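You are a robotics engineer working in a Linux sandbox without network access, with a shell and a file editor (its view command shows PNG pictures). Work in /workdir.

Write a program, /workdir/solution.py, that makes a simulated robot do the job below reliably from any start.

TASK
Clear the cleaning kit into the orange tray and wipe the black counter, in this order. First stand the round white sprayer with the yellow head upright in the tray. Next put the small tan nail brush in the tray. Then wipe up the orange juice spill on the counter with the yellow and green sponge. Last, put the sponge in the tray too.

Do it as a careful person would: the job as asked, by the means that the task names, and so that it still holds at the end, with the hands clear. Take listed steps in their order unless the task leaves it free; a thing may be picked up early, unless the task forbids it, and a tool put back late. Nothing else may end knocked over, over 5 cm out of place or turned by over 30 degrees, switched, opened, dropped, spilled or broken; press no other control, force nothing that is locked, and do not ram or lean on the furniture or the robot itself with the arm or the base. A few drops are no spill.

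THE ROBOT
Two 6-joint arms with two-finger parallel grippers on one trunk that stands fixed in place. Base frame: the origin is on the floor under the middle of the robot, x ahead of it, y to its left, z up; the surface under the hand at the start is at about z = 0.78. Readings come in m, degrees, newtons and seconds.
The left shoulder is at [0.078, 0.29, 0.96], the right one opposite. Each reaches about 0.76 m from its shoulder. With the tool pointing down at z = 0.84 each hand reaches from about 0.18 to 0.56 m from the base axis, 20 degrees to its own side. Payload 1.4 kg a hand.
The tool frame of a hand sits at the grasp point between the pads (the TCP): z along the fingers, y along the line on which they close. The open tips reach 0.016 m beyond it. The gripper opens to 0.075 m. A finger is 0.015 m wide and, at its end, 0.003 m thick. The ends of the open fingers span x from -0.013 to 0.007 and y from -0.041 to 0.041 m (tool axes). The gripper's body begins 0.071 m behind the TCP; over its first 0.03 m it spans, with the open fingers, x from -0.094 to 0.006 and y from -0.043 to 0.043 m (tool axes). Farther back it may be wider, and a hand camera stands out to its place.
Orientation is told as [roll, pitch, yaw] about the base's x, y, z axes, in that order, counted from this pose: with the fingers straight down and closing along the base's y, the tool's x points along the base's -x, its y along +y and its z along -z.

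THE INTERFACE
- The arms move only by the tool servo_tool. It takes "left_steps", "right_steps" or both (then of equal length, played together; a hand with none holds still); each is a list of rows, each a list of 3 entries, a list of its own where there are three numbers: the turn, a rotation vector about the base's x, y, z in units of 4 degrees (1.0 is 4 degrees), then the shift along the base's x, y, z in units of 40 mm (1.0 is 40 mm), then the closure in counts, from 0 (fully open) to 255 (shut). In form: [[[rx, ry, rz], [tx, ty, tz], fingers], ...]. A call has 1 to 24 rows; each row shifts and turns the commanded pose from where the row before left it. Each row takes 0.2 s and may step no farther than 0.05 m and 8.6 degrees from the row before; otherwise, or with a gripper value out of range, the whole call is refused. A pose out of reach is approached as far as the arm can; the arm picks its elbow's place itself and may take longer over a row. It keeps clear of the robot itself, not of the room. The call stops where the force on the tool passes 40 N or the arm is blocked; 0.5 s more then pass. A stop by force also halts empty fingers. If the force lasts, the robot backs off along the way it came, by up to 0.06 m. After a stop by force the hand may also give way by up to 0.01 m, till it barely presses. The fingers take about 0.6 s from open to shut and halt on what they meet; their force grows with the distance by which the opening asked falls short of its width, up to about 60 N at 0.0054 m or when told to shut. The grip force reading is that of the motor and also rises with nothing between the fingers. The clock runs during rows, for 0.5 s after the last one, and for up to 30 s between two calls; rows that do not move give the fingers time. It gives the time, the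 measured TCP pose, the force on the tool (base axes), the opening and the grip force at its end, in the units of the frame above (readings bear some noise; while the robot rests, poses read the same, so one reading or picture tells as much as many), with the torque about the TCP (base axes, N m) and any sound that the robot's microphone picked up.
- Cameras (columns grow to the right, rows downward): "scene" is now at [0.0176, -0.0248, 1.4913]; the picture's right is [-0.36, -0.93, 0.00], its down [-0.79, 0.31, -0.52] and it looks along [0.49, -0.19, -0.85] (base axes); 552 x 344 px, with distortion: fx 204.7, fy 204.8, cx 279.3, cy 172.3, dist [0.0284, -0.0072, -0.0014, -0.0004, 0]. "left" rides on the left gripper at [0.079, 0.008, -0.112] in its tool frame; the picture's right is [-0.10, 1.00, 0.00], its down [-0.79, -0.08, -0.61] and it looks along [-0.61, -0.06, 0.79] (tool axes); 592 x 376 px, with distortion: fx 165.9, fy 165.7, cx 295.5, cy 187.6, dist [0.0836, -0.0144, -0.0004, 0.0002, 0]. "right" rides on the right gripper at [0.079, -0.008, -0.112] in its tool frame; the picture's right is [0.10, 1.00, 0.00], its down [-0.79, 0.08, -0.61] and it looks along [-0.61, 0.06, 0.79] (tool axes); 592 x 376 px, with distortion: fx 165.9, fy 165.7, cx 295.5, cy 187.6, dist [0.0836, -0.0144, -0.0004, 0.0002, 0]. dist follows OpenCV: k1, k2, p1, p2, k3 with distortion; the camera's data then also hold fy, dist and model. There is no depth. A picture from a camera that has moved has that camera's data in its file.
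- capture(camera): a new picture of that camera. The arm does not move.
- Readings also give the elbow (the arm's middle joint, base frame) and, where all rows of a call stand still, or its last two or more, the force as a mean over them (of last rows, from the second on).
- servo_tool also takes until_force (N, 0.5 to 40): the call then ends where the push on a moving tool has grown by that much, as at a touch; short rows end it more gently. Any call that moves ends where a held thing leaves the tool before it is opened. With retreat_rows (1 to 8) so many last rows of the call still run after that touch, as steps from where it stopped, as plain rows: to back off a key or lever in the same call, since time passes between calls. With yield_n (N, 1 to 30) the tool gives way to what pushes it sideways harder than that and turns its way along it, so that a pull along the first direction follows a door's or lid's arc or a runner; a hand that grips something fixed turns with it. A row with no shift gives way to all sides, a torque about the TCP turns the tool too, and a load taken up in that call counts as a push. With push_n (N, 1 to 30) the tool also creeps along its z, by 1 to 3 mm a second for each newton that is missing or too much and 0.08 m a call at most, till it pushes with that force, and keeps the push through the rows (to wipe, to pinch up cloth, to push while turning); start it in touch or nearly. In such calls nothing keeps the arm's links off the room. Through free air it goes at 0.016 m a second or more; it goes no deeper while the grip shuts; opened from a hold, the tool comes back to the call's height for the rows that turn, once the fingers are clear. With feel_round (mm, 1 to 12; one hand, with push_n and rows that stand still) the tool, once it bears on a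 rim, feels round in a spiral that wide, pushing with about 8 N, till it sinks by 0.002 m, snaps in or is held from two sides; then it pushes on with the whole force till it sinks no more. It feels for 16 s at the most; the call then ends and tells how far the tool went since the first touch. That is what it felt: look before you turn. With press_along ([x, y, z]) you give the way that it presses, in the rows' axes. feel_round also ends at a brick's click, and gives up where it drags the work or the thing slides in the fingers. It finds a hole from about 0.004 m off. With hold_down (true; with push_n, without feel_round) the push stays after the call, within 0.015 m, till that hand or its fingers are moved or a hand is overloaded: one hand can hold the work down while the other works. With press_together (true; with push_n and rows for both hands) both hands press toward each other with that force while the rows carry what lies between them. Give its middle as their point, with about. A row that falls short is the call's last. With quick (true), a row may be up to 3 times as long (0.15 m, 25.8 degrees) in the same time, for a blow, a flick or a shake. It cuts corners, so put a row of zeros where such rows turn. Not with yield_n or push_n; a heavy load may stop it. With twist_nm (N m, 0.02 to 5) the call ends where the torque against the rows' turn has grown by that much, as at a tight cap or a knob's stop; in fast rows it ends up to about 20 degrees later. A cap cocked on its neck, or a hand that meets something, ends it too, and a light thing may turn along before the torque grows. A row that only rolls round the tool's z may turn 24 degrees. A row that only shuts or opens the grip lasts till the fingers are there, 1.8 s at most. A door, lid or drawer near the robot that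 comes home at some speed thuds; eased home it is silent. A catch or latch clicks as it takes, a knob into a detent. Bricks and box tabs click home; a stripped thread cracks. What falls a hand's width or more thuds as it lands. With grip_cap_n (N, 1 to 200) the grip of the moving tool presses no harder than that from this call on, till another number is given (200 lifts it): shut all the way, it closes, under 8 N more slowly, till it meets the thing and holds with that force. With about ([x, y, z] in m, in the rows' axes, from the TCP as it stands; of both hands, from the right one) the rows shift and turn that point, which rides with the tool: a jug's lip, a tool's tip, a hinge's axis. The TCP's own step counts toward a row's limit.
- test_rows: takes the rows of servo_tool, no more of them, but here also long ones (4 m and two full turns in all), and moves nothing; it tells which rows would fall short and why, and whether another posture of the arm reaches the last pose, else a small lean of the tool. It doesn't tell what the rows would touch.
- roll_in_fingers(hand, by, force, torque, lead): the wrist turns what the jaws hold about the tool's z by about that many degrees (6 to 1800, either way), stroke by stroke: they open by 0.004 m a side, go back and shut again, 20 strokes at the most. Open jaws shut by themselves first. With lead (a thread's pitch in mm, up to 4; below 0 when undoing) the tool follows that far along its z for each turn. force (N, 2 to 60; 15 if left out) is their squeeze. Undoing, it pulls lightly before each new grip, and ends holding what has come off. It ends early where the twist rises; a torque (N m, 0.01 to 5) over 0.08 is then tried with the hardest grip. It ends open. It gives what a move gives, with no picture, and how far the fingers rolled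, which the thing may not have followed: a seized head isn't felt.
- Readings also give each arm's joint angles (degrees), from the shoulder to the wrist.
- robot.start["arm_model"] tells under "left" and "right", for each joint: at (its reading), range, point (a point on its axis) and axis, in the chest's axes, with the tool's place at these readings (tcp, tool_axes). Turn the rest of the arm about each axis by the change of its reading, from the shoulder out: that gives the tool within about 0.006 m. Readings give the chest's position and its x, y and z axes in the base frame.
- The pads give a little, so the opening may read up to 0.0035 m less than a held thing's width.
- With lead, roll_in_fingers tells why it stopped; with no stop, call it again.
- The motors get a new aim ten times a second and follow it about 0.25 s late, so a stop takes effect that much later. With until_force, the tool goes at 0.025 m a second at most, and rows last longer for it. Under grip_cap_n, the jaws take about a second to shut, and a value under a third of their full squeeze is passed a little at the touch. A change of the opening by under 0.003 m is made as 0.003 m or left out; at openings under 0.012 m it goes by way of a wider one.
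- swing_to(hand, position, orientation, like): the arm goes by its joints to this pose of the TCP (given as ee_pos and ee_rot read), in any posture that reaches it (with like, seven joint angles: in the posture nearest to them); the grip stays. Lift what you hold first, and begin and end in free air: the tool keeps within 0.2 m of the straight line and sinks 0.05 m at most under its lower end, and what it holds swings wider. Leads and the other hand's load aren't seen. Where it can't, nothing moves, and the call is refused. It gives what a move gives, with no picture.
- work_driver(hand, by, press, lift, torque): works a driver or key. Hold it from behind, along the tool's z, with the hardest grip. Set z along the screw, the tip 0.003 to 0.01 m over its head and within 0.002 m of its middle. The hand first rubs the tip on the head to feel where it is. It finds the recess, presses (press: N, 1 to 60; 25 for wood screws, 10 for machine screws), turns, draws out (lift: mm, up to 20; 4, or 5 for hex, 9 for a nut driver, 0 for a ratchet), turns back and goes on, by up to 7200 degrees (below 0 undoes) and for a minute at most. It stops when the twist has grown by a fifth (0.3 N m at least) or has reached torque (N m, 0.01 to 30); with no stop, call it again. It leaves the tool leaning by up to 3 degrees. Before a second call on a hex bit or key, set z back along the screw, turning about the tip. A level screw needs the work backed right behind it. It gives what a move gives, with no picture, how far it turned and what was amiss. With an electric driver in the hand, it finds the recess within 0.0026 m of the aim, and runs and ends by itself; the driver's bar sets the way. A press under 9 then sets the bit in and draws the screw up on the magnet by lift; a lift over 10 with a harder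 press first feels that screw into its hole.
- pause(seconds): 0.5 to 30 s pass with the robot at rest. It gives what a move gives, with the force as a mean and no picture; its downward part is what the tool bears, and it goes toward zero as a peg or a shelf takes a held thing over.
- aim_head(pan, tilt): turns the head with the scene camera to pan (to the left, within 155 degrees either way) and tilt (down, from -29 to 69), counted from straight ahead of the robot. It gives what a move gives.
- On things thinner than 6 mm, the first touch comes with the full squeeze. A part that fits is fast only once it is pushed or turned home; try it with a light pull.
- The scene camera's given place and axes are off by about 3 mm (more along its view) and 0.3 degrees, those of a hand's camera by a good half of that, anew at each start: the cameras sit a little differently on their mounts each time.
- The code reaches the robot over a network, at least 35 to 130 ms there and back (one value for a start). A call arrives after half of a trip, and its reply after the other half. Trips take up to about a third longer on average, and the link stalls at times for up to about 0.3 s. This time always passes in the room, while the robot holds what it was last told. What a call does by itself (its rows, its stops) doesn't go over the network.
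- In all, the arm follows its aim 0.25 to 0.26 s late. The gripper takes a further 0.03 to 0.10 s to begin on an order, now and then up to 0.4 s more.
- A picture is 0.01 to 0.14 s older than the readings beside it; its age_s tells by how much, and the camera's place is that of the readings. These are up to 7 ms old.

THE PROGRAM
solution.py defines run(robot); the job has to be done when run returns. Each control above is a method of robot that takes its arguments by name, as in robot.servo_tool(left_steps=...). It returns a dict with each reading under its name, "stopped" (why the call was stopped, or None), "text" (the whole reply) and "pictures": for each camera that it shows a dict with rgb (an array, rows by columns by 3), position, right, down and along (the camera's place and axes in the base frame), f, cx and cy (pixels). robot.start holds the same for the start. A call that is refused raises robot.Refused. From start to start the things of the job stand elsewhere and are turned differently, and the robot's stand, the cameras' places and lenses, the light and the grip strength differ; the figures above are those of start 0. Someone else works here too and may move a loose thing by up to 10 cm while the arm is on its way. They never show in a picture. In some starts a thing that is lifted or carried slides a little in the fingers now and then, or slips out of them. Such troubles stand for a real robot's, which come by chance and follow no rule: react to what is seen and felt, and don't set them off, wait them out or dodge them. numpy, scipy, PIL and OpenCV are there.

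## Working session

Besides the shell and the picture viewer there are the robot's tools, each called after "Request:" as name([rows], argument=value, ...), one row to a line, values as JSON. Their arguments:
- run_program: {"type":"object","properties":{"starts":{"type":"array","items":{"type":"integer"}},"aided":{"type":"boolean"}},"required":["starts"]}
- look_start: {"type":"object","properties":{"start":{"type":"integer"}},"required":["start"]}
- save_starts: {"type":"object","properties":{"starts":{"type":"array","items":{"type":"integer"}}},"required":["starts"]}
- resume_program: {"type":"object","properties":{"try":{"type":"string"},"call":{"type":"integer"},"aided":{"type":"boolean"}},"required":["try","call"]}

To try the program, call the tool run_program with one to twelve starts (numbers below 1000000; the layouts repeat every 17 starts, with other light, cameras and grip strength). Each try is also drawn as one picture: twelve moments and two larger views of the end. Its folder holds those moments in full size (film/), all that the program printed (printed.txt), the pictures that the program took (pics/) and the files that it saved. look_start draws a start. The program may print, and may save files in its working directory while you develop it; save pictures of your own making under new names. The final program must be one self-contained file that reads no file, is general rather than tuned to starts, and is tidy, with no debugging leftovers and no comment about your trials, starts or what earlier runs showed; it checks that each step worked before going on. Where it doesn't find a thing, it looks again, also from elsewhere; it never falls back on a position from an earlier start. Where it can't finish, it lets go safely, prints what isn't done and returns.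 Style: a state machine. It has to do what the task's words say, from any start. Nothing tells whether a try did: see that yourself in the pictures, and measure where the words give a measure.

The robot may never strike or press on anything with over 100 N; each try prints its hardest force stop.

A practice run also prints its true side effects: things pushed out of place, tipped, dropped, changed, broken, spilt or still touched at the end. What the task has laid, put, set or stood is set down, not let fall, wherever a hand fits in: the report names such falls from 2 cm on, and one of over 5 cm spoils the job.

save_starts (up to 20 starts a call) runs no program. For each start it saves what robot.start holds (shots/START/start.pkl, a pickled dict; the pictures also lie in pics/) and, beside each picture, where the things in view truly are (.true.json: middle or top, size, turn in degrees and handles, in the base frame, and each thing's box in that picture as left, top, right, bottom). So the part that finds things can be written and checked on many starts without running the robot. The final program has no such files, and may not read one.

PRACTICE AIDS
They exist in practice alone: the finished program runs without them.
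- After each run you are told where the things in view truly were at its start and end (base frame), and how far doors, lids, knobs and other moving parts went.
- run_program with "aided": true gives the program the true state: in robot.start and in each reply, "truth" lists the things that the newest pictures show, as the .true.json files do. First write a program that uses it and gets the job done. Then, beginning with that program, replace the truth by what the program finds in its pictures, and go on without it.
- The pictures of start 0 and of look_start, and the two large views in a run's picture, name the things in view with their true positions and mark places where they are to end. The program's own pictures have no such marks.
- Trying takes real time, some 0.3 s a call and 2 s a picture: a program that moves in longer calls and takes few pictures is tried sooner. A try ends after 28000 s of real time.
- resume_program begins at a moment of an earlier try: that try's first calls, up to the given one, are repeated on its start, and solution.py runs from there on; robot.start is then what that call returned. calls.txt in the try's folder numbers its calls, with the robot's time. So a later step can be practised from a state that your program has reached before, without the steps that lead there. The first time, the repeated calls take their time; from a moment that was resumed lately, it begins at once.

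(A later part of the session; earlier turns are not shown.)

```bash
cd /workdir; cat src/50_plans.py
```

```text
# ---------------------------------------------------------------- plans
# "things" maps each shape that stands on the counter or in the tray to its pose.

OVER_RIM = 0.08     # a lift that takes a thing clear over the tray's rim
HIGH = 1.04         # a height at which the hand passes over the sprayer
QUARTER_TURN = 72   # a roll from which a block settles onto its next face


def clearance(points, things):
    """For each set of points, its least distance from the things and from the robot's stand."""
    gaps = [shape.distance(apply(inverse(pose), points)) for shape, pose in things.items()]
    return np.min([box_distance(points, *STAND), *gaps], 0).min(-1)


def without(things, *shapes):
    return {shape: pose for shape, pose in things.items() if shape not in shapes}


def joints_above(arm, tool, height, toward):
    """The tool raised to a height and, as far as its reach demands, turned like another pose."""
    rotvec = np.outer(np.linspace(0, 1, 6), difference(tool, toward)[0])
    poses = displaced(tool, rotvec, Z * max(0.0, height - tool[2, 3]))
    return arm.nearest(poses[np.argmax(np.minimum(arm.margin(poses), 2.0))], 1.0)


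def plan_route(arm, goal, things, lowest=0.0):
    """The lowest way to a tool pose that keeps the hand and its load well clear of everything."""
    start, best, best_room = arm.pose, None, -np.inf
    for height in [lowest] + [h for h in np.arange(0.86, 1.13, 0.02) if h > lowest]:
        stations = [arm.joints_for(start), joints_above(arm, start, height, goal),
                    joints_above(arm, goal, height, start), arm.nearest(goal, 1.0)]
        joints = []
        for first, last in zip(stations, stations[1:]):
            length = np.linalg.norm(place_of(arm.pose_for(last) - arm.pose_for(first)))
            count = int(np.ceil(max(np.abs(last - first).max() / 6.5, length / 0.028) - 0.1))
            joints.extend(np.linspace(first, last, count + 1)[1:])
        path = arm.pose_for(np.array(joints + [stations[-1]]))
        tools = np.concatenate([[start], path])
        points = arm.skin(tools, arm.opening)
        if arm.load:
            points = np.concatenate([points, apply(tools @ arm.held, arm.load.skin())], -2)
        gaps = np.minimum(clearance(points, things), points[..., 2].min(-1) - COUNTER)
        from_ends = [np.linalg.norm(points[..., :2] - points[k, :, :2], axis=-1).max(-1) for k in (0, -1)]
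        wanted = np.minimum(gaps[0] + 0.25 * from_ends[0], gaps[-1] + 0.25 * from_ends[1]) - 0.004
        room = (gaps - np.minimum(wanted, 0.028)).min()
        if room >= 0:
            return path
        if room > best_room and gaps[1:].min() > min(0.01, gaps[0]):
            best, best_room = path, room
    if best is None:
        raise Setback(f"the {arm.side} hand finds no free way")
    return best


def plan_way_in(arm, obstacles):
    """The end of a level move that takes the load from the counter's edge in to beside the tray.

    None if it is that far in already, or if the way is not free.
    """
    depth = obstacles[Tray][0, 3] - (arm.pose @ arm.held)[0, 3]
    ahead, aside = grid(np.arange(0.02, max(depth, 0.03), 0.01), np.arange(-0.06, 0.061, 0.01))
    tools = upright(*np.multiply.outer([ahead, aside], np.linspace(0, 1, 7)), 0, 0) @ arm.pose
    points = np.concatenate([arm.skin(tools, arm.opening), apply(tools @ arm.held, arm.load.skin())], -2)
    gaps = clearance(points, without(obstacles, arm.load))
    free = ((arm.margin(tools[:, 1:]).min(1) > 3) & (gaps[:, -1] > 0.015)
            & (gaps.min(1) > np.minimum(gaps[:, 0], 0.015) - 0.001))
    if depth < 0.03 or not free.any():
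        return None
    return tools[free][np.argmax((ahead - 0.3 * abs(aside))[free]), -1]


def grips_of(shape):
    """The tool poses that take a thing, in its frame, and how awkward each is."""
    if shape is Sprayer:
        heading, skew, lean = grid((0, 180), range(-30, 31, 5), range(15, 50, 5))
        return (shift([0, 0, 0.17]) @ tool_turn(heading + skew, lean),
                abs(lean - 30) + 1.5 * abs(skew) + heading / 6)
    heading, lean, roll, back = grid((0, 180), range(-20, 55, 5), range(-15, 16, 3), (0, 0.01, 0.02))
    tools = tool_turn(0.0, lean, roll)
    lowest = apply(tools, Gripper.fingers(shape.size[1]))[..., 2].min(-1)
    height = shape.fingertips_at - lowest - 0.0003 * abs(roll)
    ahead = -back - 0.008 * np.sin(np.radians(lean))
    return (upright(0, 0, 0, heading) @ upright(ahead, 0, height, 0) @ tools,
            abs(lean - shape.best_lean) + 4 * abs(roll) + 1200 * back)


def is_awkward(grip):
    """Whether a block is taken too much aslant to be wiped with or set into the tray."""
    return abs(grip[0, 2]) > np.sin(np.radians(31)) or abs(grip[1, 2]) > np.sin(np.radians(7))


def is_unsure(arm, pose, grip):
    """Whether a grip on a block at that pose is likely to miss it or to tip it."""
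    return arm.strain(pose @ grip) > 10 or abs(grip[1, 2]) > np.sin(np.radians(7))


def plan_grips(arm, shape, things):
    """The grips with which the arm can take a thing where it lies, best first."""
    grips, cost = grips_of(shape)
    tools = things[shape] @ grips
    margin = np.min([arm.margin(pose) for pose in (
        tools, tools @ shape.approach, raised(tools, 0.02))], 0)
    cost = cost + np.maximum(10 - margin, 0) + 1.5 * arm.strain(tools)
    grips, tools, cost = grips[margin > 2], tools[margin > 2], cost[margin > 2]
    clear = np.all([arm.clears_body(pose) for pose in (
        tools, tools @ shape.approach, raised(tools @ shape.approach, 0.025))], 0)
    points = arm.skin(tools, shape.approach_opening)
    room = np.minimum(clearance(points, without(things, shape)),
                      apply(tools, Gripper.body(0))[..., 2].min(-1) - COUNTER - 0.01)
    cost = cost + 3000 * np.maximum(0.012 - room, 0)
    return [grips[k] for k in np.argsort(cost) if clear[k] and room[k] > 0.003]


def plan_nudge(arm, shape, pose, obstacles):
    """Two tool poses between which the fingertips draw the nearer end of a block toward the arm.

    None if the block points at the arm already, or if the fingers cannot get behind it.
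    """
    way = -about(Z, arm.bearing(place_of(pose)))[:3, 0]
    along, across = way @ pose[:3, :2]
    contact = place_of(pose @ shift([0.026 * np.sign(along), -shape.size[1] / 2 * np.sign(across), 0.011]))
    aside, lean, run_up = grid(range(-45, 46, 15), range(0, 55, 5), (0.02, 0.03, 0.04, 0.05))
    touch = shift(contact) @ tool_turn(arm.bearing(contact) + aside, lean) @ shift([0, 0, -0.016])
    starts, ends = shift(-np.outer(run_up, way)) @ touch, shift(0.035 * way) @ touch
    margin = np.min([arm.margin(tool) for tool in (starts, ends, starts @ shape.approach)], 0)
    room = np.minimum(clearance(arm.skin(starts, Gripper.for_nudging), obstacles),
                      clearance(arm.skin(ends, Gripper.for_nudging), without(obstacles, shape)))
    cost = lean + 0.5 * abs(aside) + 300 * run_up + arm.strain(starts) + 3000 * np.maximum(0.01 - room, 0)
    clear = arm.clears_body(ends) & arm.clears_body(starts @ shape.approach)
    usable = np.flatnonzero((margin > 3) & (room > 0.002) & clear)
    if abs(across) < 0.55 or len(usable) == 0:
        return None
    best = usable[np.argmin(cost[usable])]
    return starts[best], ends[best]


def plan_spots(arm, shape, held, things):
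    """Poses in the tray for a thing held like that, and how much room each leaves round it."""
    x, y, yaw = grid(np.arange(-0.09, 0.091, 0.005), np.arange(-0.06, 0.061, 0.005), range(0, 360, 15))
    spots, others = things[Tray] @ upright(x, y, Tray.floor, yaw), without(things, shape)
    tools = spots @ inverse(held)
    spots = spots[np.minimum(arm.margin(tools), arm.margin(raised(tools, OVER_RIM))) > 3]
    for points in (shape.skin()[::10], shape.skin()):
        room = clearance(apply(spots, points), others)
        spots, room = spots[room > -shape.give], room[room > -shape.give]
    tools = spots @ inverse(held)
    hand = np.min([clearance(arm.skin(raised(tools, height), shape.width), others)
                   for height in (0, OVER_RIM / 2)], 0)
    # The fingers open slowly and may brush against what stands beside them.
    opened = clearance(apply(tools, Gripper.fingers(shape.release_opening)), others) + 0.005
    hand = np.minimum(hand, opened)
    return spots[hand > 0.001], np.minimum(room, hand)[hand > 0.001]


def plan_spot(arm, shape, held, things):
    """Where in the tray to set a held thing down; None if there is no room for it."""
    spots, room = plan_spots(arm, shape, held, things)
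    if len(spots) == 0:
        return None
    tools = spots @ inverse(held)
    score = -0.00002 * np.abs(arm.joints_for(tools)[:, 5]) - 0.0002 * arm.strain(tools)
    if shape is Sprayer:
        from_left_arm = np.linalg.norm(place_of(spots)[:, :2] - [0.06, 0.3], axis=1)
        score = 5 * score + np.minimum(room, 0.010) + 0.2 * from_left_arm
    elif shape is Brush and Sponge in things and not in_tray(things[Sponge], things[Tray]):
        left = room_for_sponge(arm, spots, things)
        score += np.minimum(room + 0.003, left) + 0.1 * (room + left)
    else:
        score += room
    return spots[np.argmax(score)]


def room_for_sponge(arm, brush_spots, things):
    """For each spot of the brush, the most room that the sponge would still find."""
    grip = shift([0, 0, 0.025]) @ tool_turn(0.0, 20.0)
    spots, room = plan_spots(arm, Sponge, inverse(grip), without(things, Brush))
    points = np.vstack([Sponge.skin()[1::2], apply(grip, Gripper.fingers(Sponge.size[1])[:36:3])])
    best, to_brush = np.full(len(brush_spots), -0.02), inverse(brush_spots)
    for k in np.argsort(-room)[:400:2]:
        gaps = Brush.distance(apply(to_brush @ spots[k], points)).min(-1)
        best = np.maximum(best, np.minimum(gaps, room[k]))
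    return best


def plan_views(arm, middle, things):
    """Tool poses from which the hand's camera looks down on a place from different sides."""
    views = []
    for aside in (45, 0, -45):
        heading = arm.bearing(middle) + aside * arm.sign
        height, lean = grid((0.99, 1.02, 1.05), (10, 15, 20, 25, 30, 35, 40))
        back = np.multiply.outer((height - 0.84) * np.tan(np.radians(lean)) + 0.01, X)
        tools = upright(*middle[:2], height, heading) @ shift(-back) @ tool_turn(0.0, lean)
        usable = (arm.margin(tools) > 6) & (clearance(arm.skin(tools, Gripper.widest), things) > 0.04)
        views.extend(tools[usable][:1])
    return views


def plan_counter_spot(arm, near, things, clutter, spill):
    """The nearest free place on the counter to set the load down and take it again with a good grip.

    A block that has tumbled is set on its edge, so that it comes to lie a quarter turn further.
    """
    shape = arm.load
    posture = shape.rolled(QUARTER_TURN) if shape.tumbled else np.eye(4)
    hold = posture @ inverse(arm.held)
    x, y, yaw = grid(np.arange(-0.2, 0.21, 0.02), np.arange(-0.24, 0.25, 0.02), range(0, 360, 15))
    spots = upright(near[0, 3] + x, near[1, 3] + y, COUNTER, yaw_of(near) + yaw)
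    grips, cost = grips_of(shape)
    easy = grips[np.argmin(cost)]
    reached = place_of(spots)[:, 0] > min(near[0, 3], things[Tray][0, 3]) - 0.001
    for tool in (hold, hold @ shape.approach, easy, easy @ shape.approach):
        reached[reached] = arm.margin(spots[reached] @ tool) > 4
        reached[reached] = arm.clears_body(spots[reached] @ tool)
    cost = np.hypot(x, y) + 0.0003 * abs(wrap(yaw)) + 0.01 * arm.strain(spots @ easy)
    spots, cost = spots[reached], cost[reached]
    points = np.concatenate([apply(spots, shape.skin())] + [
        arm.skin(spots @ grip, shape.approach_opening) for grip in (hold, easy)], -2)
    room = clearance(points, without(things, shape))
    spots, cost, points, room = (array[room > 0.008] for array in (spots, cost, points, room))
    if len(spots) == 0:
        raise Setback(f"there is no place to set the {shape.name} down")
    if spill is not None:
        room = np.minimum(room, clutter.distance(points).min(-1))
        room = np.minimum(room, shape.distance(apply(inverse(spots), spill.outset[::5])).min(-1))
    return spots[np.argmin(cost + 10 * np.maximum(0.02 - room, 0))] @ posture


def plan_strokes(arm, juice, things, clutter):
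    """Strokes of the held sponge, across its length, that cover the juice; each as its two ends."""
    half_lane, overrun = 0.03, 0.035
    yaw, aside = grid(range(0, 360, 15), np.arange(-0.06, 0.061, 0.01))
    lanes = upright(*juice.mean(0), yaw) @ upright(aside, 0, 0, 0)
    stations = np.arange(-0.12, 0.121, 0.01)
    poses = lanes[:, None] @ upright(0, stations, 0, 0)
    tools = poses @ inverse(arm.held)
    free = np.minimum(arm.margin(tools), arm.margin(raised(tools, 0.03))) > 4
    sponge = np.vstack([Sponge.skin(), Sponge.skin() + 0.02 * Z])
    points = np.concatenate([apply(poses[free], sponge), arm.skin(tools[free], arm.opening)[:, ::3]], -2)
    crowded = np.zeros(free.shape, bool)
    crowded[free] = clutter.distance(points).min(-1) < 0.008
    free[free] = clearance(points, without(things, Sponge)) > 0.008
    local = apply(inverse(lanes), juice)
    left, strokes, last_yaw = np.ones(len(juice), bool), [], yaw_of(arm.pose @ arm.held)
    while left.any() and len(strokes) < 4:
        options = []
        for k, usable in itertools.product(range(len(lanes)), (free & ~crowded, free)):
            across, along = np.abs(local[k, :, 0]), local[k, :, 1]
            inside = left & (across < half_lane)
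            if not inside.any():
                continue
            wanted = (stations > along[inside].min() - overrun) & (stations < along[inside].max() + overrun)
            run = max(np.split(np.arange(len(stations)), np.flatnonzero(np.diff(usable[k] & wanted)) + 1),
                      key=lambda part: (usable[k] & wanted)[part].sum())
            if len(run) < 5 or not (usable[k] & wanted)[run].all():
                continue
            wiped = inside & (along > stations[run[0]]) & (along < stations[run[-1]])
            score = (wiped.sum() / left.sum() + 0.3 * len(run) / wanted.sum() - 0.15 * crowded[k, run].sum()
                     - 0.001 * abs(wrap(yaw[k] - last_yaw)) - 2 * across[inside].mean())
            options.append((score, k, run, wiped))
        if not options:
            break
        _, k, run, wiped = max(options, key=lambda option: option[0])
        if not wiped.any():
            break
        strokes.append(poses[k, run[[0, -1]]])
        left, last_yaw = left & ~wiped, yaw[k]
    return strokes


def plan_lookout(arm, eye, spill, things, clutter):
    """A tool pose, low over the counter, at which the arm does not hide the spill from the head."""
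    middle, now = spill.outset.mean(0), arm.pose @ arm.held
    x, y, yaw = grid(np.arange(-0.04, 0.21, 0.02), np.arange(-0.2, 0.21, 0.02), range(-60, 61, 30))
    poses = upright(middle[0] + x, middle[1] + y, COUNTER + 0.05, yaw_of(now) + yaw)
    poses = poses[arm.margin(poses @ inverse(arm.held)) > 4]
    tools = poses @ inverse(arm.held)
    points = np.concatenate([apply(poses, Sponge.skin()), arm.skin(tools, arm.opening)[:, ::3]], -2)
    room = np.minimum(clearance(points, without(things, Sponge)), clutter.distance(points).min(-1) + 0.005)
    gaps = []
    for solid, radius in ((points, 0.0), (arm.spine(tools), 0.05)):
        scale = (eye[2] - COUNTER) / (eye[2] - solid[..., 2:])
        shadow = eye + (solid - eye) * scale
        gaps.append((np.linalg.norm(shadow - middle, axis=-1) - radius * scale[..., 0]).min(-1))
    in_sight = np.min(gaps, 0) - np.linalg.norm(spill.outset - middle, axis=-1).max()
    score = (np.minimum(in_sight, 0.03) + 10 * np.minimum(room - 0.02, 0)
             - 0.05 * np.linalg.norm(place_of(poses - now), axis=-1))
    return tools[np.argmax(score)]
```

```bash
cd /workdir; cat src/60_job.py
```

```text
# ---------------------------------------------------------------- the job

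def unhindered(stopped):
    if stopped:
        raise Setback(stopped)


class Job:
    """The state machine: each state is a method that returns the next one.

    Each thing in turn:    survey -> choose -> calibrate (once an arm) -> reach -> grasp -> stow -> survey
    With the sponge:       grasp -> wipe <-> inspect -> stow
    A thing is not seen:   survey -> search -> choose or survey
    It lies badly:         reach -> nudge -> survey, or grasp -> set_aside -> survey
    It slides when lifted: grasp -> put_back -> survey
    After a setback:       recover -> set_aside or survey
    At the end:            finish, or give_up

    A step counts as done only when the next survey sees its result.
    """

    HEAD_POSES = ((0, 55), (25, 55), (-25, 55), (0, 42), (0, 66))   # pan and tilt
    PATIENCE = 12   # tries at one step
    MOST_WIPES, MOST_SEARCHES, MOST_NUDGES = 7, 3, 3

    def __init__(self, robot):
        self.robot = robot
        self.troubles = Setback, robot.Refused, ValueError, cv2.error   # the last two from a fit that fails
        self.arms = Arm(robot, "right"), Arm(robot, "left")
        self.head = None
        self.things, self.spill, self.clutter = {}, None, None
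        self.arm = self.kind = self.shape = self.grip = self.aim = self.fallen = None
        self.tries, self.wipes, self.searches, self.nudges = Counter(), 0, 0, 0
        self.vain_grips = []   # tool poses at which the fingers did not get hold

    def run(self):
        state, setbacks = self.survey, 0
        while state is not None:
            try:
                state = state()
            except self.troubles as setback:
                print(f"Setback in {state.__name__}: {setback}")
                setbacks += 1
                state = self.recover if setbacks < 2 * self.PATIENCE else self.give_up

    # What is known.

    def stowed(self, shape):
        return shape in self.things and in_tray(self.things[shape], self.things[Tray])

    def put_away(self, kind):
        """A thing that has slipped from the fingers into the tray still has to be set down there."""
        return self.stowed(kind) and kind is not self.fallen

    def as_it_lies(self, kind):
        return next((shape for shape in self.things if issubclass(shape, kind)), None)

    def wiped(self):
        return self.spill is not None and len(self.spill.juice) == 0

    def steps_left(self):
        """The steps that are not done, in their order, each with the thing that it takes."""
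        steps = (("stand the sprayer in the tray", Sprayer, self.put_away(Sprayer)),
                 ("put the nail brush in the tray", Brush, self.put_away(Brush)),
                 ("wipe up the juice", Sponge, self.wiped()),
                 ("put the sponge in the tray", Sponge, self.put_away(Sponge)))
        return [(words, shape) for words, shape, done in steps if not done]

    def sees_enough(self):
        """Whether all is done, or all that the next step takes has been found."""
        return all(self.as_it_lies(kind) and (kind is not Sponge or self.spill)
                   for _, kind in self.steps_left()[:1])

    def note(self, shape, pose):
        self.things[shape] = standing(pose, COUNTER + Tray.floor * in_tray(pose, self.things[Tray]))

    # Looking.

    def scene(self, head=HEAD_POSES[0]):
        if head != self.head:
            self.robot.aim_head(pan=head[0], tilt=head[1])
            self.head = head
        return View(self.robot.capture(camera="scene")["pictures"]["scene"])

    def take_stock(self, view):
        """Add what a view shows to the things that are known."""
        tray = self.things[Tray] if Tray in self.things else find_tray(view)
        if tray is None:
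            return
        self.things[Tray] = standing(tray)
        for kind in (Sprayer, Brush, Sponge):
            found = None if self.as_it_lies(kind) else find_either_way(view, kind, tray)
            if found and view.looks_down_on(found[1]):
                self.note(*found)

    def take_stock_of_spill(self, view):
        if self.wipes == 0:
            spill = Spill.find(view, self.things)
            if spill is not None:
                self.spill, self.clutter = spill, Clutter(view, self.things, spill)
        elif self.stowed(Sponge):
            self.spill.look_again(view, self.things, self.clutter)

    def look_closely(self):
        """The wanted thing's pose as the hand's camera sees it, height included."""
        view, last = self.arm.look(), self.things[self.shape]
        found = find_either_way(view, self.kind, self.things[Tray], last)
        if found is None:
            raise Setback(f"the {self.kind.name} is not where it was")
        del self.things[self.shape]
        self.shape, pose = found
        pose = aligned(pose, last) if self.shape.symmetric else pose
        self.note(self.shape, pose)
        return standing(pose, pose[2, 3])

    def check_load(self):
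        """See that the hand still holds its load, and how; returns the hand's view."""
        arm = self.arm
        if not arm.holds():
            raise Setback(f"the {arm.load.name} is not in the hand")
        view = arm.look()
        held = find_held(view, arm.load, arm.pose, arm.held) if arm.load is Sprayer else None
        if held is not None:
            arm.held = held
        return view

    def tray_has_moved(self):
        """Look at the tray past the arm; if it has been moved, what is in it has moved along."""
        last = self.things[Tray]
        tray = find_tray(self.scene(), last)
        if tray is None or not differ(last, aligned(tray, last), 0.012, 4):
            return False
        for shape in [Tray] + [shape for shape in (Sprayer, Brush, Sponge) if self.stowed(shape)]:
            self.things[shape] = aligned(tray, last) @ inverse(last) @ self.things[shape]
        return True

    # Moving.

    def obstacles(self):
        return self.things if self.clutter is None else {**self.things, self.clutter: np.eye(4)}

    def travel(self, arm, goal, lowest=0.0):
        unhindered(arm.follow(plan_route(arm, goal, without(self.obstacles(), arm.load), lowest)))

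    def park(self, arm):
        goal = shift([0.25, -0.46 * arm.sign, 1.03]) @ tool_turn(-40.0 * arm.sign, 12.0)
        if np.linalg.norm(place_of(goal - arm.pose)) > 0.05:
            self.travel(arm, goal, 0.0 if Sprayer in self.things else HIGH)

    def set_down(self, spot):
        """From above a spot, lower the load onto it, let go and draw the hand back."""
        arm, shape = self.arm, self.arm.load
        for height in (0.025, 0.012):
            if place_of(arm.pose @ arm.held - spot)[2] > height:
                unhindered(arm.move(raised(spot @ inverse(arm.held), height), 0.008))
                self.check_load()
        # From here on, a stop by force means that the load has touched down.
        tool = spot @ inverse(arm.held)
        height = np.clip(place_of(arm.pose - tool)[2], 0.006, 0.012)
        stopped = arm.settle(raised(tool, height)) or arm.move(raised(tool, -0.005), 0.004)
        if not arm.holds():
            raise Setback(stopped or f"the {shape.name} is not in the hand")
        rest, arm.load, self.things[shape] = arm.pose, None, spot
        if shape is Sponge:
            self.shed_sponge(rest)
        else:
            arm.set_fingers(shape.release_opening)
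        unhindered(arm.move(rest @ shape.approach))

    def shed_sponge(self, rest):
        """Open the fingers and see that the sponge stays behind, as it may cling to one of them."""
        arm, spot = self.arm, self.things[Sponge]
        for _ in range(3):
            arm.set_fingers(Sponge.size[1])
            arm.set_fingers(Sponge.release_opening, 2)
            unhindered(arm.move(rest @ shift(0.8 * place_of(Sponge.approach))))
            if sponge_lies_flat(arm.look(), spot):
                return
            unhindered(arm.move(rest))
            arm.set_fingers(0.8 * Sponge.size[1])
        raise Setback("the sponge clings to the fingers")

    # The states.

    def survey(self):
        """With the hands out of the way, see from the head how things stand."""
        for arm in self.arms:
            self.park(arm)
        self.things = {}
        for head in self.HEAD_POSES:
            view = self.scene(head)
            self.take_stock(view)
            self.take_stock_of_spill(view)
            if self.sees_enough():
                return self.choose
        return self.search

    def search(self):
        """Look with the hands' cameras for what the head does not see."""
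        for arm in self.arms if Tray in self.things else ():
            places = place_of(self.things[Tray]), place_of(arm.base) + 0.45 * X
            for tool in [tool for place in places for tool in plan_views(arm, place, self.things)]:
                if not self.sees_enough():
                    self.travel(arm, raised(tool, 0.03), HIGH)
                    self.take_stock(arm.look())
            self.park(arm)
        if self.sees_enough():
            return self.choose
        self.searches += 1
        return self.survey if self.searches < self.MOST_SEARCHES else self.give_up

    def choose(self):
        """Choose the next step and the arm for it."""
        if not self.steps_left():
            return self.finish
        step, self.kind = self.steps_left()[0]
        self.shape = self.as_it_lies(self.kind)
        self.tries[step] += 1
        able = [arm for arm in self.arms if plan_grips(arm, self.shape, self.things)]
        out_of_tries = self.tries[step] > self.PATIENCE
        if self.fallen is self.kind and self.stowed(self.kind) and (out_of_tries or not able):
            self.fallen = None
            return self.survey
        if out_of_tries:
            return self.give_up
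        place = place_of(self.things[self.shape])
        self.arm = min(able or self.arms, key=lambda arm: np.linalg.norm(place - place_of(arm.base)))
        return self.reach if self.arm.calibrated else self.calibrate

    def calibrate(self):
        """Find the arm's errors by looking at the tray from several sides."""
        arm, sightings = self.arm, []
        for tool in plan_views(arm, place_of(self.things[Tray]), self.things):
            self.travel(arm, tool)
            view = arm.look()
            sightings.extend((view, arm.read_pose, view.outline(patch))
                             for patch in blobs(view.mask("orange"), 500)[:1])
        if self.tray_has_moved():
            raise Setback("the tray has been moved")
        if not sightings or not arm.calibrate(sightings, self.things[Tray]):
            raise Setback(f"the {arm.side} hand's camera does not see the tray as it should")
        return self.reach

    def reach(self):
        """Bring the open hand to where it has the thing in close view."""
        arm = self.arm
        for _ in range(4):
            shape = self.shape
            arm.set_fingers(shape.approach_opening, 1)
            grips, expected = plan_grips(arm, shape, self.things), self.things[shape]
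            unsure = not grips or (self.nudges < self.MOST_NUDGES and is_unsure(arm, expected, grips[0]))
            if unsure and shape is not Sprayer and plan_nudge(arm, shape, expected, self.obstacles()):
                return self.nudge
            if not grips:
                raise Setback(f"the {shape.name} is out of reach")
            self.grip = next((grip for grip in grips if all(
                differ(expected @ grip, vain, 0.02, 8) for vain in self.vain_grips)), grips[0])
            self.travel(arm, raised(expected @ self.grip @ shape.approach, shape.headroom))
            self.aim = self.look_closely()
            if self.shape is shape and not differ(expected, self.aim, 0.025, 15):
                return self.grasp
        raise Setback(f"the {shape.name} does not stay in its place")

    def nudge(self):
        """Push a block with the fingertips to where it is easier to take."""
        arm, shape = self.arm, self.shape
        self.nudges += 1
        arm.set_fingers(Gripper.for_nudging)
        self.travel(arm, plan_nudge(arm, shape, self.things[shape], self.obstacles())[0] @ shape.approach)
        pose = self.look_closely()
        stroke = plan_nudge(arm, self.shape, pose, self.obstacles())
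        if stroke is None:
            raise Setback(f"the fingers cannot get behind the {shape.name}")
        start, end = stroke
        unhindered(arm.move(start @ shape.approach) or arm.move(start, 0.008) or arm.move(end, 0.006))
        clear = between(end, start, 0.015)[0]
        unhindered(arm.move(clear) or arm.move(raised(clear, 0.06)))
        del self.things[self.shape]
        return self.survey

    def grasp(self):
        """Close in on the thing, looking on the way, take it and lift it."""
        arm, shape = self.arm, self.shape
        self.vain_grips.append(self.aim @ self.grip)
        for share in (1.0, 0.55) if shape.headroom else (0.55,):
            unhindered(arm.settle(self.aim @ self.grip @ shift(share * place_of(shape.approach))))
            last, self.aim = self.aim, self.look_closely()
            if self.shape is not shape or differ(last, self.aim, 0.015, 20):
                raise Setback(f"the {shape.name} has been moved")
        tool = self.aim @ self.grip
        unhindered(arm.creep(tool @ shift(0.45 * place_of(shape.approach)), tool))
        arm.set_fingers(shape.grip_opening, 6)
        if not arm.holds():
            raise Setback(f"the fingers have missed the {shape.name}")
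        self.vain_grips = []
        tool = inverse(self.aim) @ arm.pose
        centred = about(Z, -wrap(yaw_of(tool), 180)) @ shift(-Y * tool[1, 3]) @ tool
        arm.load, arm.held = shape, inverse(centred)
        unhindered(arm.move(raised(arm.pose, 0.025), 0.008))
        self.check_load()
        if differ(centred, inverse(arm.held), 0.008, 10):
            return self.put_back
        if shape.tumbled or (shape is Sponge and is_awkward(self.grip)):
            return self.set_aside
        return self.wipe if shape is Sponge and not self.wiped() else self.stow

    def put_back(self):
        """Lower a load that has slid in the fingers to where it stood, to take it anew."""
        print(f"The {self.shape.name} has slid in the fingers and is put back.")
        self.set_down(self.things[self.shape])
        return self.survey

    def set_aside(self):
        """Set the load down on the counter, to turn it over or to take it with a better grip."""
        arm = self.arm
        spot = plan_counter_spot(arm, self.aim, self.things, self.clutter, self.spill)
        self.travel(arm, raised(spot @ inverse(arm.held), 0.03))
        self.set_down(spot)
        return self.survey

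    def wipe(self):
        """Rub the sponge to and fro over the juice, harder each time that some is left."""
        arm, depth = self.arm, 0.008 + 0.003 * min(self.wipes, 3)
        self.wipes += 1
        strokes = plan_strokes(arm, self.spill.juice, self.things, self.clutter)
        if not strokes:
            raise Setback("the sponge cannot get at the juice")
        for ends in strokes:
            tools = ends @ inverse(arm.held)
            near, far = tools[np.argsort(np.linalg.norm(place_of(tools - arm.pose), axis=-1))]
            start = between(near, far, 0.02)[0]
            self.travel(arm, raised(start, 0.025))
            path = [arm.pose]
            for station in (start, far, near, between(near, far, 0.06)[0]):
                path.extend(between(path[-1], raised(station, -depth), 0.015))
            path.extend(between(path[-1], raised(path[-1], 0.03 + depth), 0.01))
            unhindered(arm.follow(path[1:]))
            self.check_load()
        return self.inspect

    def inspect(self):
        """Hold the sponge aside and see whether any juice is left."""
        arm, eye = self.arm, place_of(self.scene().pose)
        self.travel(arm, plan_lookout(arm, eye, self.spill, self.things, self.clutter))
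        things = {**self.things, Sponge: arm.pose @ arm.held}
        self.spill.look_again(self.scene(), things, self.clutter, for_drops=self.wipes < 3)
        return self.stow if self.wiped() or self.wipes >= self.MOST_WIPES else self.wipe

    def stow(self):
        """Carry the load to a free spot in the tray and set it down there."""
        arm, shape = self.arm, self.arm.load
        inside = None if self.stowed(shape) else plan_way_in(arm, self.obstacles())
        if inside is not None:
            unhindered(arm.move(inside))
        for _ in range(4):
            held, spot = arm.held, plan_spot(arm, shape, arm.held, self.things)
            if spot is None:
                raise Setback(f"held like this, the {shape.name} finds no room in the tray")
            self.travel(arm, raised(spot @ inverse(held), OVER_RIM))
            self.check_load()
            if not self.tray_has_moved() and not differ(inverse(held), inverse(arm.held), 0.008, 6):
                self.fallen = None
                self.set_down(spot)
                return self.survey
        raise Setback(f"the {shape.name} does not stay as it is held")

    def recover(self):
        """Get the hand free and empty."""
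        arm = self.arm
        if arm is None:
            return self.survey
        if arm.load and arm.holds():
            return self.set_aside
        if arm.load:
            self.things.pop(arm.load, None)
            self.fallen, arm.load = self.kind, None
        if arm.pose[2, 3] < 1.0:
            arm.set_fingers(self.kind.release_opening)
            arm.move(arm.pose_for(arm.nearest(arm.pose @ self.kind.approach)))
        return self.survey

    def give_up(self):
        """Lower what is still held till it rests, let go, and tell what is not done."""
        for arm in self.arms:
            try:
                if arm.load and arm.holds():
                    underside = apply(arm.pose @ arm.held, arm.load.skin())[:, 2].min()
                    arm.move(raised(arm.pose, COUNTER - underside), until_force=8)
                    arm.set_fingers(arm.load.release_opening)
                    arm.move(arm.pose @ arm.load.approach)
                arm.load = None
                self.park(arm)
            except self.troubles as setback:
                print(f"The {arm.side} hand stays where it is: {setback}")
        print("Not done:", "; ".join(words for words, _ in self.steps_left()))

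    def finish(self):
        print("Done: the counter is wiped and the kit is in the tray.")


def run(robot):
    Job(robot).run()
```

```bash
cd /workdir; cat src/10_geometry.py src/20_shapes.py
```

```text
"""Clear the cleaning kit into the orange tray and wipe the juice off the counter.

A state machine (class Job) does the four steps in order and looks at the result of each.
Things are found by fitting their outlines in the pictures. The tray also serves as the target
against which the arms' joint readings are calibrated. Lengths are in metres, angles in degrees,
and a pose is a 4 x 4 matrix in the base frame; most functions also take stacks of poses.
"""
import itertools
import re
from collections import Counter

import cv2
import numpy as np
from scipy.ndimage import distance_transform_edt, gaussian_filter1d, map_coordinates
from scipy.spatial.transform import Rotation

COUNTER = 0.78
X, Y, Z = np.eye(3)


class Setback(Exception):
    """A step did not go as planned and has to be tried again."""


# ---------------------------------------------------------------- geometry

def unit(v):
    return v / (np.linalg.norm(v, axis=-1, keepdims=True) + 1e-12)


def wrap(angle, period=360.0):
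    return (angle + period / 2) % period - period / 2


def shift(offset):
    offset = np.asarray(offset, float)
    pose = np.tile(np.eye(4), offset.shape[:-1] + (1, 1))
    pose[..., :3, 3] = offset
    return pose


def turn(rotvec):
    rotvec = np.asarray(rotvec, float)
    pose = np.tile(np.eye(4), rotvec.shape[:-1] + (1, 1))
    matrices = Rotation.from_rotvec(rotvec.reshape(-1, 3), degrees=True).as_matrix()
    pose[..., :3, :3] = matrices.reshape(rotvec.shape[:-1] + (3, 3))
    return pose


def about(axis, angle):
    return turn(np.multiply.outer(angle, axis))


def upright(x, y, z, yaw):
    return shift(np.stack(np.broadcast_arrays(x, y, z), -1)) @ about(Z, yaw)


def tool_turn(heading, lean=0.0, roll=0.0):
    """Fingers down, their tips swung toward the heading by lean, the camera behind them."""
    return about(Z, heading) @ about(X, roll) @ about(Y, 180.0 - np.asarray(lean))


def place_of(pose):
    return pose[..., :3, 3]


def yaw_of(pose):
    return np.degrees(np.arctan2(pose[..., 1, 0], pose[..., 0, 0]))


def inverse(pose):
    return np.linalg.inv(pose)


def apply(pose, points):
    return points @ np.swapaxes(pose[..., :3, :3], -1, -2) + pose[..., None, :3, 3]


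def difference(start, end):
    """The rotation vector and the shift that lead from one pose to another."""
    rotation = Rotation.from_matrix(end[:3, :3] @ start[:3, :3].T)
    return rotation.as_rotvec(degrees=True), place_of(end) - place_of(start)


def displaced(pose, rotvec, offset):
    """The pose turned about its own origin and shifted, both in the base's axes."""
    return shift(place_of(pose) + offset) @ turn(rotvec) @ shift(-place_of(pose)) @ pose


def between(start, end, step, step_angle=5.0):
    """Evenly spaced poses on the straight way after start, up to end."""
    rotvec, offset = difference(start, end)
    count = int(max(1, np.ceil(np.linalg.norm(offset) / step),
                    np.ceil(np.linalg.norm(rotvec) / step_angle)))
    share = np.arange(1, count + 1)[:, None] / count
    return displaced(start, share * rotvec, share * offset)


def raised(pose, height):
    return shift(Z * height) @ pose


def standing(pose, height=COUNTER):
    return upright(pose[0, 3], pose[1, 3], height, yaw_of(pose))


def aligned(pose, like):
    """A block looks the same turned by half a turn: take the turn that is nearer to a known pose."""
    return pose if pose[:3, 0] @ like[:3, 0] >= 0 else pose @ about(Z, 180.0)


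def differ(first, second, length, angle):
    rotvec, offset = difference(first, second)
    return np.linalg.norm(offset) > length or np.linalg.norm(rotvec) > angle


def grid(*ranges):
    """All combinations of the ranges, as one array for each."""
    return np.array(list(itertools.product(*ranges)), float).T


def corners(xs, ys, zs):
    return grid(xs, ys, zs).T


def slab(length, width, radius, *heights):
    """The outline of a rounded rectangle at each of the heights."""
    angle = np.radians(np.add.outer([0, 90, 180, 270], np.linspace(0, 90, 5)))
    x = np.array([[1], [-1], [-1], [1]]) * (length / 2 - radius) + radius * np.cos(angle)
    y = np.array([[1], [1], [-1], [-1]]) * (width / 2 - radius) + radius * np.sin(angle)
    return np.vstack([np.c_[x.ravel(), y.ravel(), np.full(x.size, z)] for z in heights])


def lathe(*profile):
    """Rings round the z axis, each given as (radius, height)."""
    angle = np.linspace(0, 2 * np.pi, 20, endpoint=False)
    return np.vstack([np.c_[r * np.cos(angle), r * np.sin(angle), np.full(20, z)]
                      for r, z in profile])


def box_distance(points, low, high):
    """Signed distance of points from an axis-parallel box."""
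    out = np.array([np.maximum(a - p, p - b) for p, a, b in zip(np.moveaxis(points, -1, 0), low, high)])
    return np.sqrt((np.maximum(out, 0) ** 2).sum(0)) + np.minimum(out.max(0), 0)


def robust_fit(residuals, spread, scales, start=None):
    """Parameters, expected within spread of zero, that bring most residuals (pixels) to zero."""
    spread = np.asarray(spread, float)
    x = np.zeros(len(spread)) if start is None else start / spread
    steps = np.eye(len(x)) * 1e-3
    for scale in scales:
        for _ in range(6):
            r = residuals(x * spread)
            slope = np.stack([(residuals((x + s) * spread) - r) * 1e3 for s in steps], 1)
            weighted = slope.T * (0.5 / (1 + (r / scale) ** 2) ** 2)
            change = np.linalg.solve(weighted @ slope + np.eye(len(x)), -weighted @ r - x)
            x = x + change
            if np.abs(change).max() < 0.003:
                break
    return x * spread, residuals(x * spread)


# ---------------------------------------------------------------- shapes
# A thing's frame lies in the middle of its underside, x along its length (or its nozzle).
# "parts" gives, for each colour, the convex solids that make up its outline. "width" is the opening
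# of the fingers that hold it, "give" how far it may be squashed, and "approach" where the hand
# comes from, in the tool's frame.

class Tray:
    name = "tray"
    floor, rim = 0.004, 0.058
    half_floor = np.array([0.112, 0.080])
    parts = {"orange": [
        np.vstack([slab(0.276, 0.213, 0.021, 0.0485, 0.0535), slab(0.265, 0.202, 0.016, rim)]),
        np.vstack([slab(0.222, 0.163, 0.011, 0.0005), slab(0.260, 0.194, 0.011, 0.052)])]}

    @classmethod
    def distance(cls, points):
        """Signed distance from the walls and the rim."""
        height = points[..., 2]
        out = box_distance(points[..., :2], -cls.half_floor, cls.half_floor)
        flare = 0.014 * np.clip(height / 0.05, 0, 1)
        wall = np.maximum(np.maximum(flare - out, out - flare - 0.005), height - cls.rim)
        lip = box_distance(np.stack([out, height], -1), [0.014, 0.048], [0.027, cls.rim])
        return np.minimum(wall, lip)


def in_tray(pose, tray):
    return bool(np.all(np.abs(place_of(inverse(tray) @ pose)[:2]) < Tray.half_floor))


class Block:
    """A box-like thing of two "layers", its top first, that is taken across its width."""
    approach, headroom = shift([0, 0, -0.07]), 0.0
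    best_lean, tumbled, symmetric = 20, False, True

    @classmethod
    def distance(cls, points):
        return box_distance(points, cls.size * [-0.5, -0.5, 0], cls.size * [0.5, 0.5, 1])

    @classmethod
    def skin(cls):
        return corners(np.linspace(-0.5, 0.5, 7), (-0.5, 0, 0.5), (0, 1)) * cls.size

    @classmethod
    def rolled(cls, angle):
        """The block's pose when it is rolled about its length by the angle and rests on a surface."""
        pose = about(X, angle) @ shift(-Z * cls.size[2] / 2)
        return raised(pose, -apply(pose, np.vstack(list(cls.layers.values())))[:, 2].min())

    @classmethod
    def rolled_layers(cls, angle):
        return {colour: apply(cls.rolled(angle), solid) for colour, solid in cls.layers.items()}


class Brush(Block):
    name = "nail brush"
    size = np.array([0.095, 0.036, 0.034])
    width, grip_opening, give = 0.036, 0.0, 0.0
    approach_opening, release_opening, fingertips_at = 0.062, 0.048, 0.008
    layers = {"tan": np.vstack([slab(0.0946, 0.0356, 0.012, 0.018, 0.0295),
                                slab(0.0866, 0.0276, 0.008, 0.0135, 0.034)]),
              "white": slab(0.074, 0.024, 0.004, 0.0, 0.0135)}
    parts = {"tan": [layers["tan"]]}


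class BrushOnSide(Brush):
    """A block that has tumbled is taken by its upper edge; on its side, its top faces along y."""
    size, layers = Brush.size[[0, 2, 1]], Brush.rolled_layers(-90)
    parts = {"tan": [layers["tan"]]}
    best_lean, tumbled, symmetric, fingertips_at = 0, True, False, 0.02


class BrushOnBack(Brush):
    layers = Brush.rolled_layers(180)
    parts = {"tan": [layers["tan"]]}
    best_lean, tumbled, fingertips_at = 0, True, 0.02


class Sponge(Block):
    name = "sponge"
    size = np.array([0.094, 0.064, 0.032])
    width, grip_opening, give = 0.041, 0.041, 0.006
    approach_opening, release_opening, fingertips_at = 0.075, 0.075, 0.009
    layers = {"green": slab(0.0905, 0.062, 0.003, 0.023, 0.031),
              "yellow": slab(0.0905, 0.062, 0.003, 0.0, 0.023)}
    parts = {"sponge": [slab(0.0905, 0.062, 0.003, 0.002, 0.0295)]}


class SpongeOnSide(Sponge):
    size, layers = Sponge.size[[0, 2, 1]], Sponge.rolled_layers(-90)
    parts = {"sponge": [np.vstack(list(layers.values()))]}
    width, grip_opening, approach_opening, release_opening = 0.02, 0.02, 0.06, 0.05
    best_lean, tumbled, symmetric, fingertips_at = 0, True, False, 0.042


class SpongeOnBack(Sponge):
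    layers = Sponge.rolled_layers(180)
    best_lean, tumbled, fingertips_at = 0, True, 0.016


class BrushTop(Brush):
    """In the tray the sides take on its orange, and only the top keeps its own colour."""
    parts = {"tan": [np.vstack([slab(0.0946, 0.0356, 0.012, 0.027), slab(0.0866, 0.0276, 0.008, 0.034)])]}


class SpongeTop(Sponge):
    parts = {"green": [slab(0.0905, 0.062, 0.003, 0.026, 0.031)]}


TUMBLED = {Brush: (BrushOnSide, BrushOnBack), Sponge: (SpongeOnSide, SpongeOnBack)}


class Sprayer:
    name, tumbled, symmetric = "sprayer", False, False
    width, grip_opening, give = 0.02, 0.0, 0.0
    approach_opening, release_opening = 0.06, 0.05
    approach, headroom = shift([0.04, 0, -0.045]), 0.035
    profile = ((0.036, 0), (0.040, 0.015), (0.044, 0.05), (0.0435, 0.065), (0.040, 0.08),
               (0.032, 0.097), (0.021, 0.109), (0.013, 0.114))
    head = np.array([[x, y, z] for y in (-0.0075, 0.0075) for x, z in (
        (-0.023, 0.163), (-0.022, 0.175), (-0.003, 0.189), (0.047, 0.188), (0.047, 0.174),
        (0.005, 0.164))])
    parts = {"yellow": [head, lathe((0.0098, 0.143), (0.0098, 0.166))],
             "white": [lathe(*profile), lathe((0.013, 0.11), (0.013, 0.125))]}

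    @classmethod
    def distance(cls, points):
        off_axis = np.hypot(points[..., 0], points[..., 1])
        along = points[..., 2] - np.clip(points[..., 2], 0.02, 0.07)
        return np.min([np.hypot(off_axis, along) - 0.045,
                       box_distance(points, [-0.016, -0.016, 0.11], [0.016, 0.016, 0.145]),
                       box_distance(points, [-0.024, -0.01, 0.143], [0.058, 0.01, 0.19]),
                       box_distance(points, [0.025, -0.006, 0.112], [0.066, 0.006, 0.17])], 0)

    @classmethod
    def skin(cls):
        return np.vstack([lathe(*cls.profile[:6]), cls.head, [[0.066, 0, 0.114], [0.058, 0, 0.18]]])


class Gripper:
    """The hand's shape in its tool frame."""
    widest, for_nudging = 0.075, 0.015
    # Cross-sections of a finger: z, x of its back and front edges, thickness.
    finger = np.array([[0.016, -0.008, 0.007, 0.003], [-0.005, -0.022, 0.008, 0.007],
                       [-0.045, -0.051, 0.011, 0.018], [-0.066, -0.060, 0.010, 0.024]])

    @classmethod
    def solids(cls, opening):
        """The convex solids that hide part of the hand camera's picture."""
        half = opening / 2
        solids = [corners((-0.094, 0.006), (-0.048, 0.048), (-0.085, -0.06)),
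                  corners((-0.075, -0.014), (-0.03, 0.03), (-0.18, -0.07)),
                  corners((-0.094, 0.01), (-half - 0.024, half + 0.024), (-0.07, -0.06))]
        for side in (-1, 1):
            solids.append(np.vstack([corners((back, front), (side * half, side * (half + t)), (z,))
                                     for z, back, front, t in cls.finger]))
        return solids

    @classmethod
    def fingers(cls, opening):
        depth = np.linspace(-0.016, 0.056, 10)
        back, front, thick = (np.interp(depth, -cls.finger[:, 0], cls.finger[:, k]) for k in (1, 2, 3))
        return np.vstack([corners((b, (b + f) / 2, f), side * (opening / 2 + np.array([0, t])), (-d,))
                          for d, b, f, t in zip(depth, back, front, thick) for side in (-1, 1)])

    @classmethod
    def body(cls, opening):
        half = max(0.048, opening / 2 + 0.024)
        return np.vstack([
            corners(np.linspace(-0.094, 0.01, 6), np.linspace(-half, half, 7), (-0.058,)),
            corners((-0.094, -0.044, 0.006), (-0.045, 0, 0.045), (-0.08, -0.10)),
            corners((-0.074, -0.014), (-0.025, 0.025), (-0.125, -0.15)),
            corners((0.02, 0.045), (-0.012, 0.012), (-0.116,)),
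            corners((0.071, 0.086, 0.101), (-0.021, 0.021), (-0.136, -0.107))])
```

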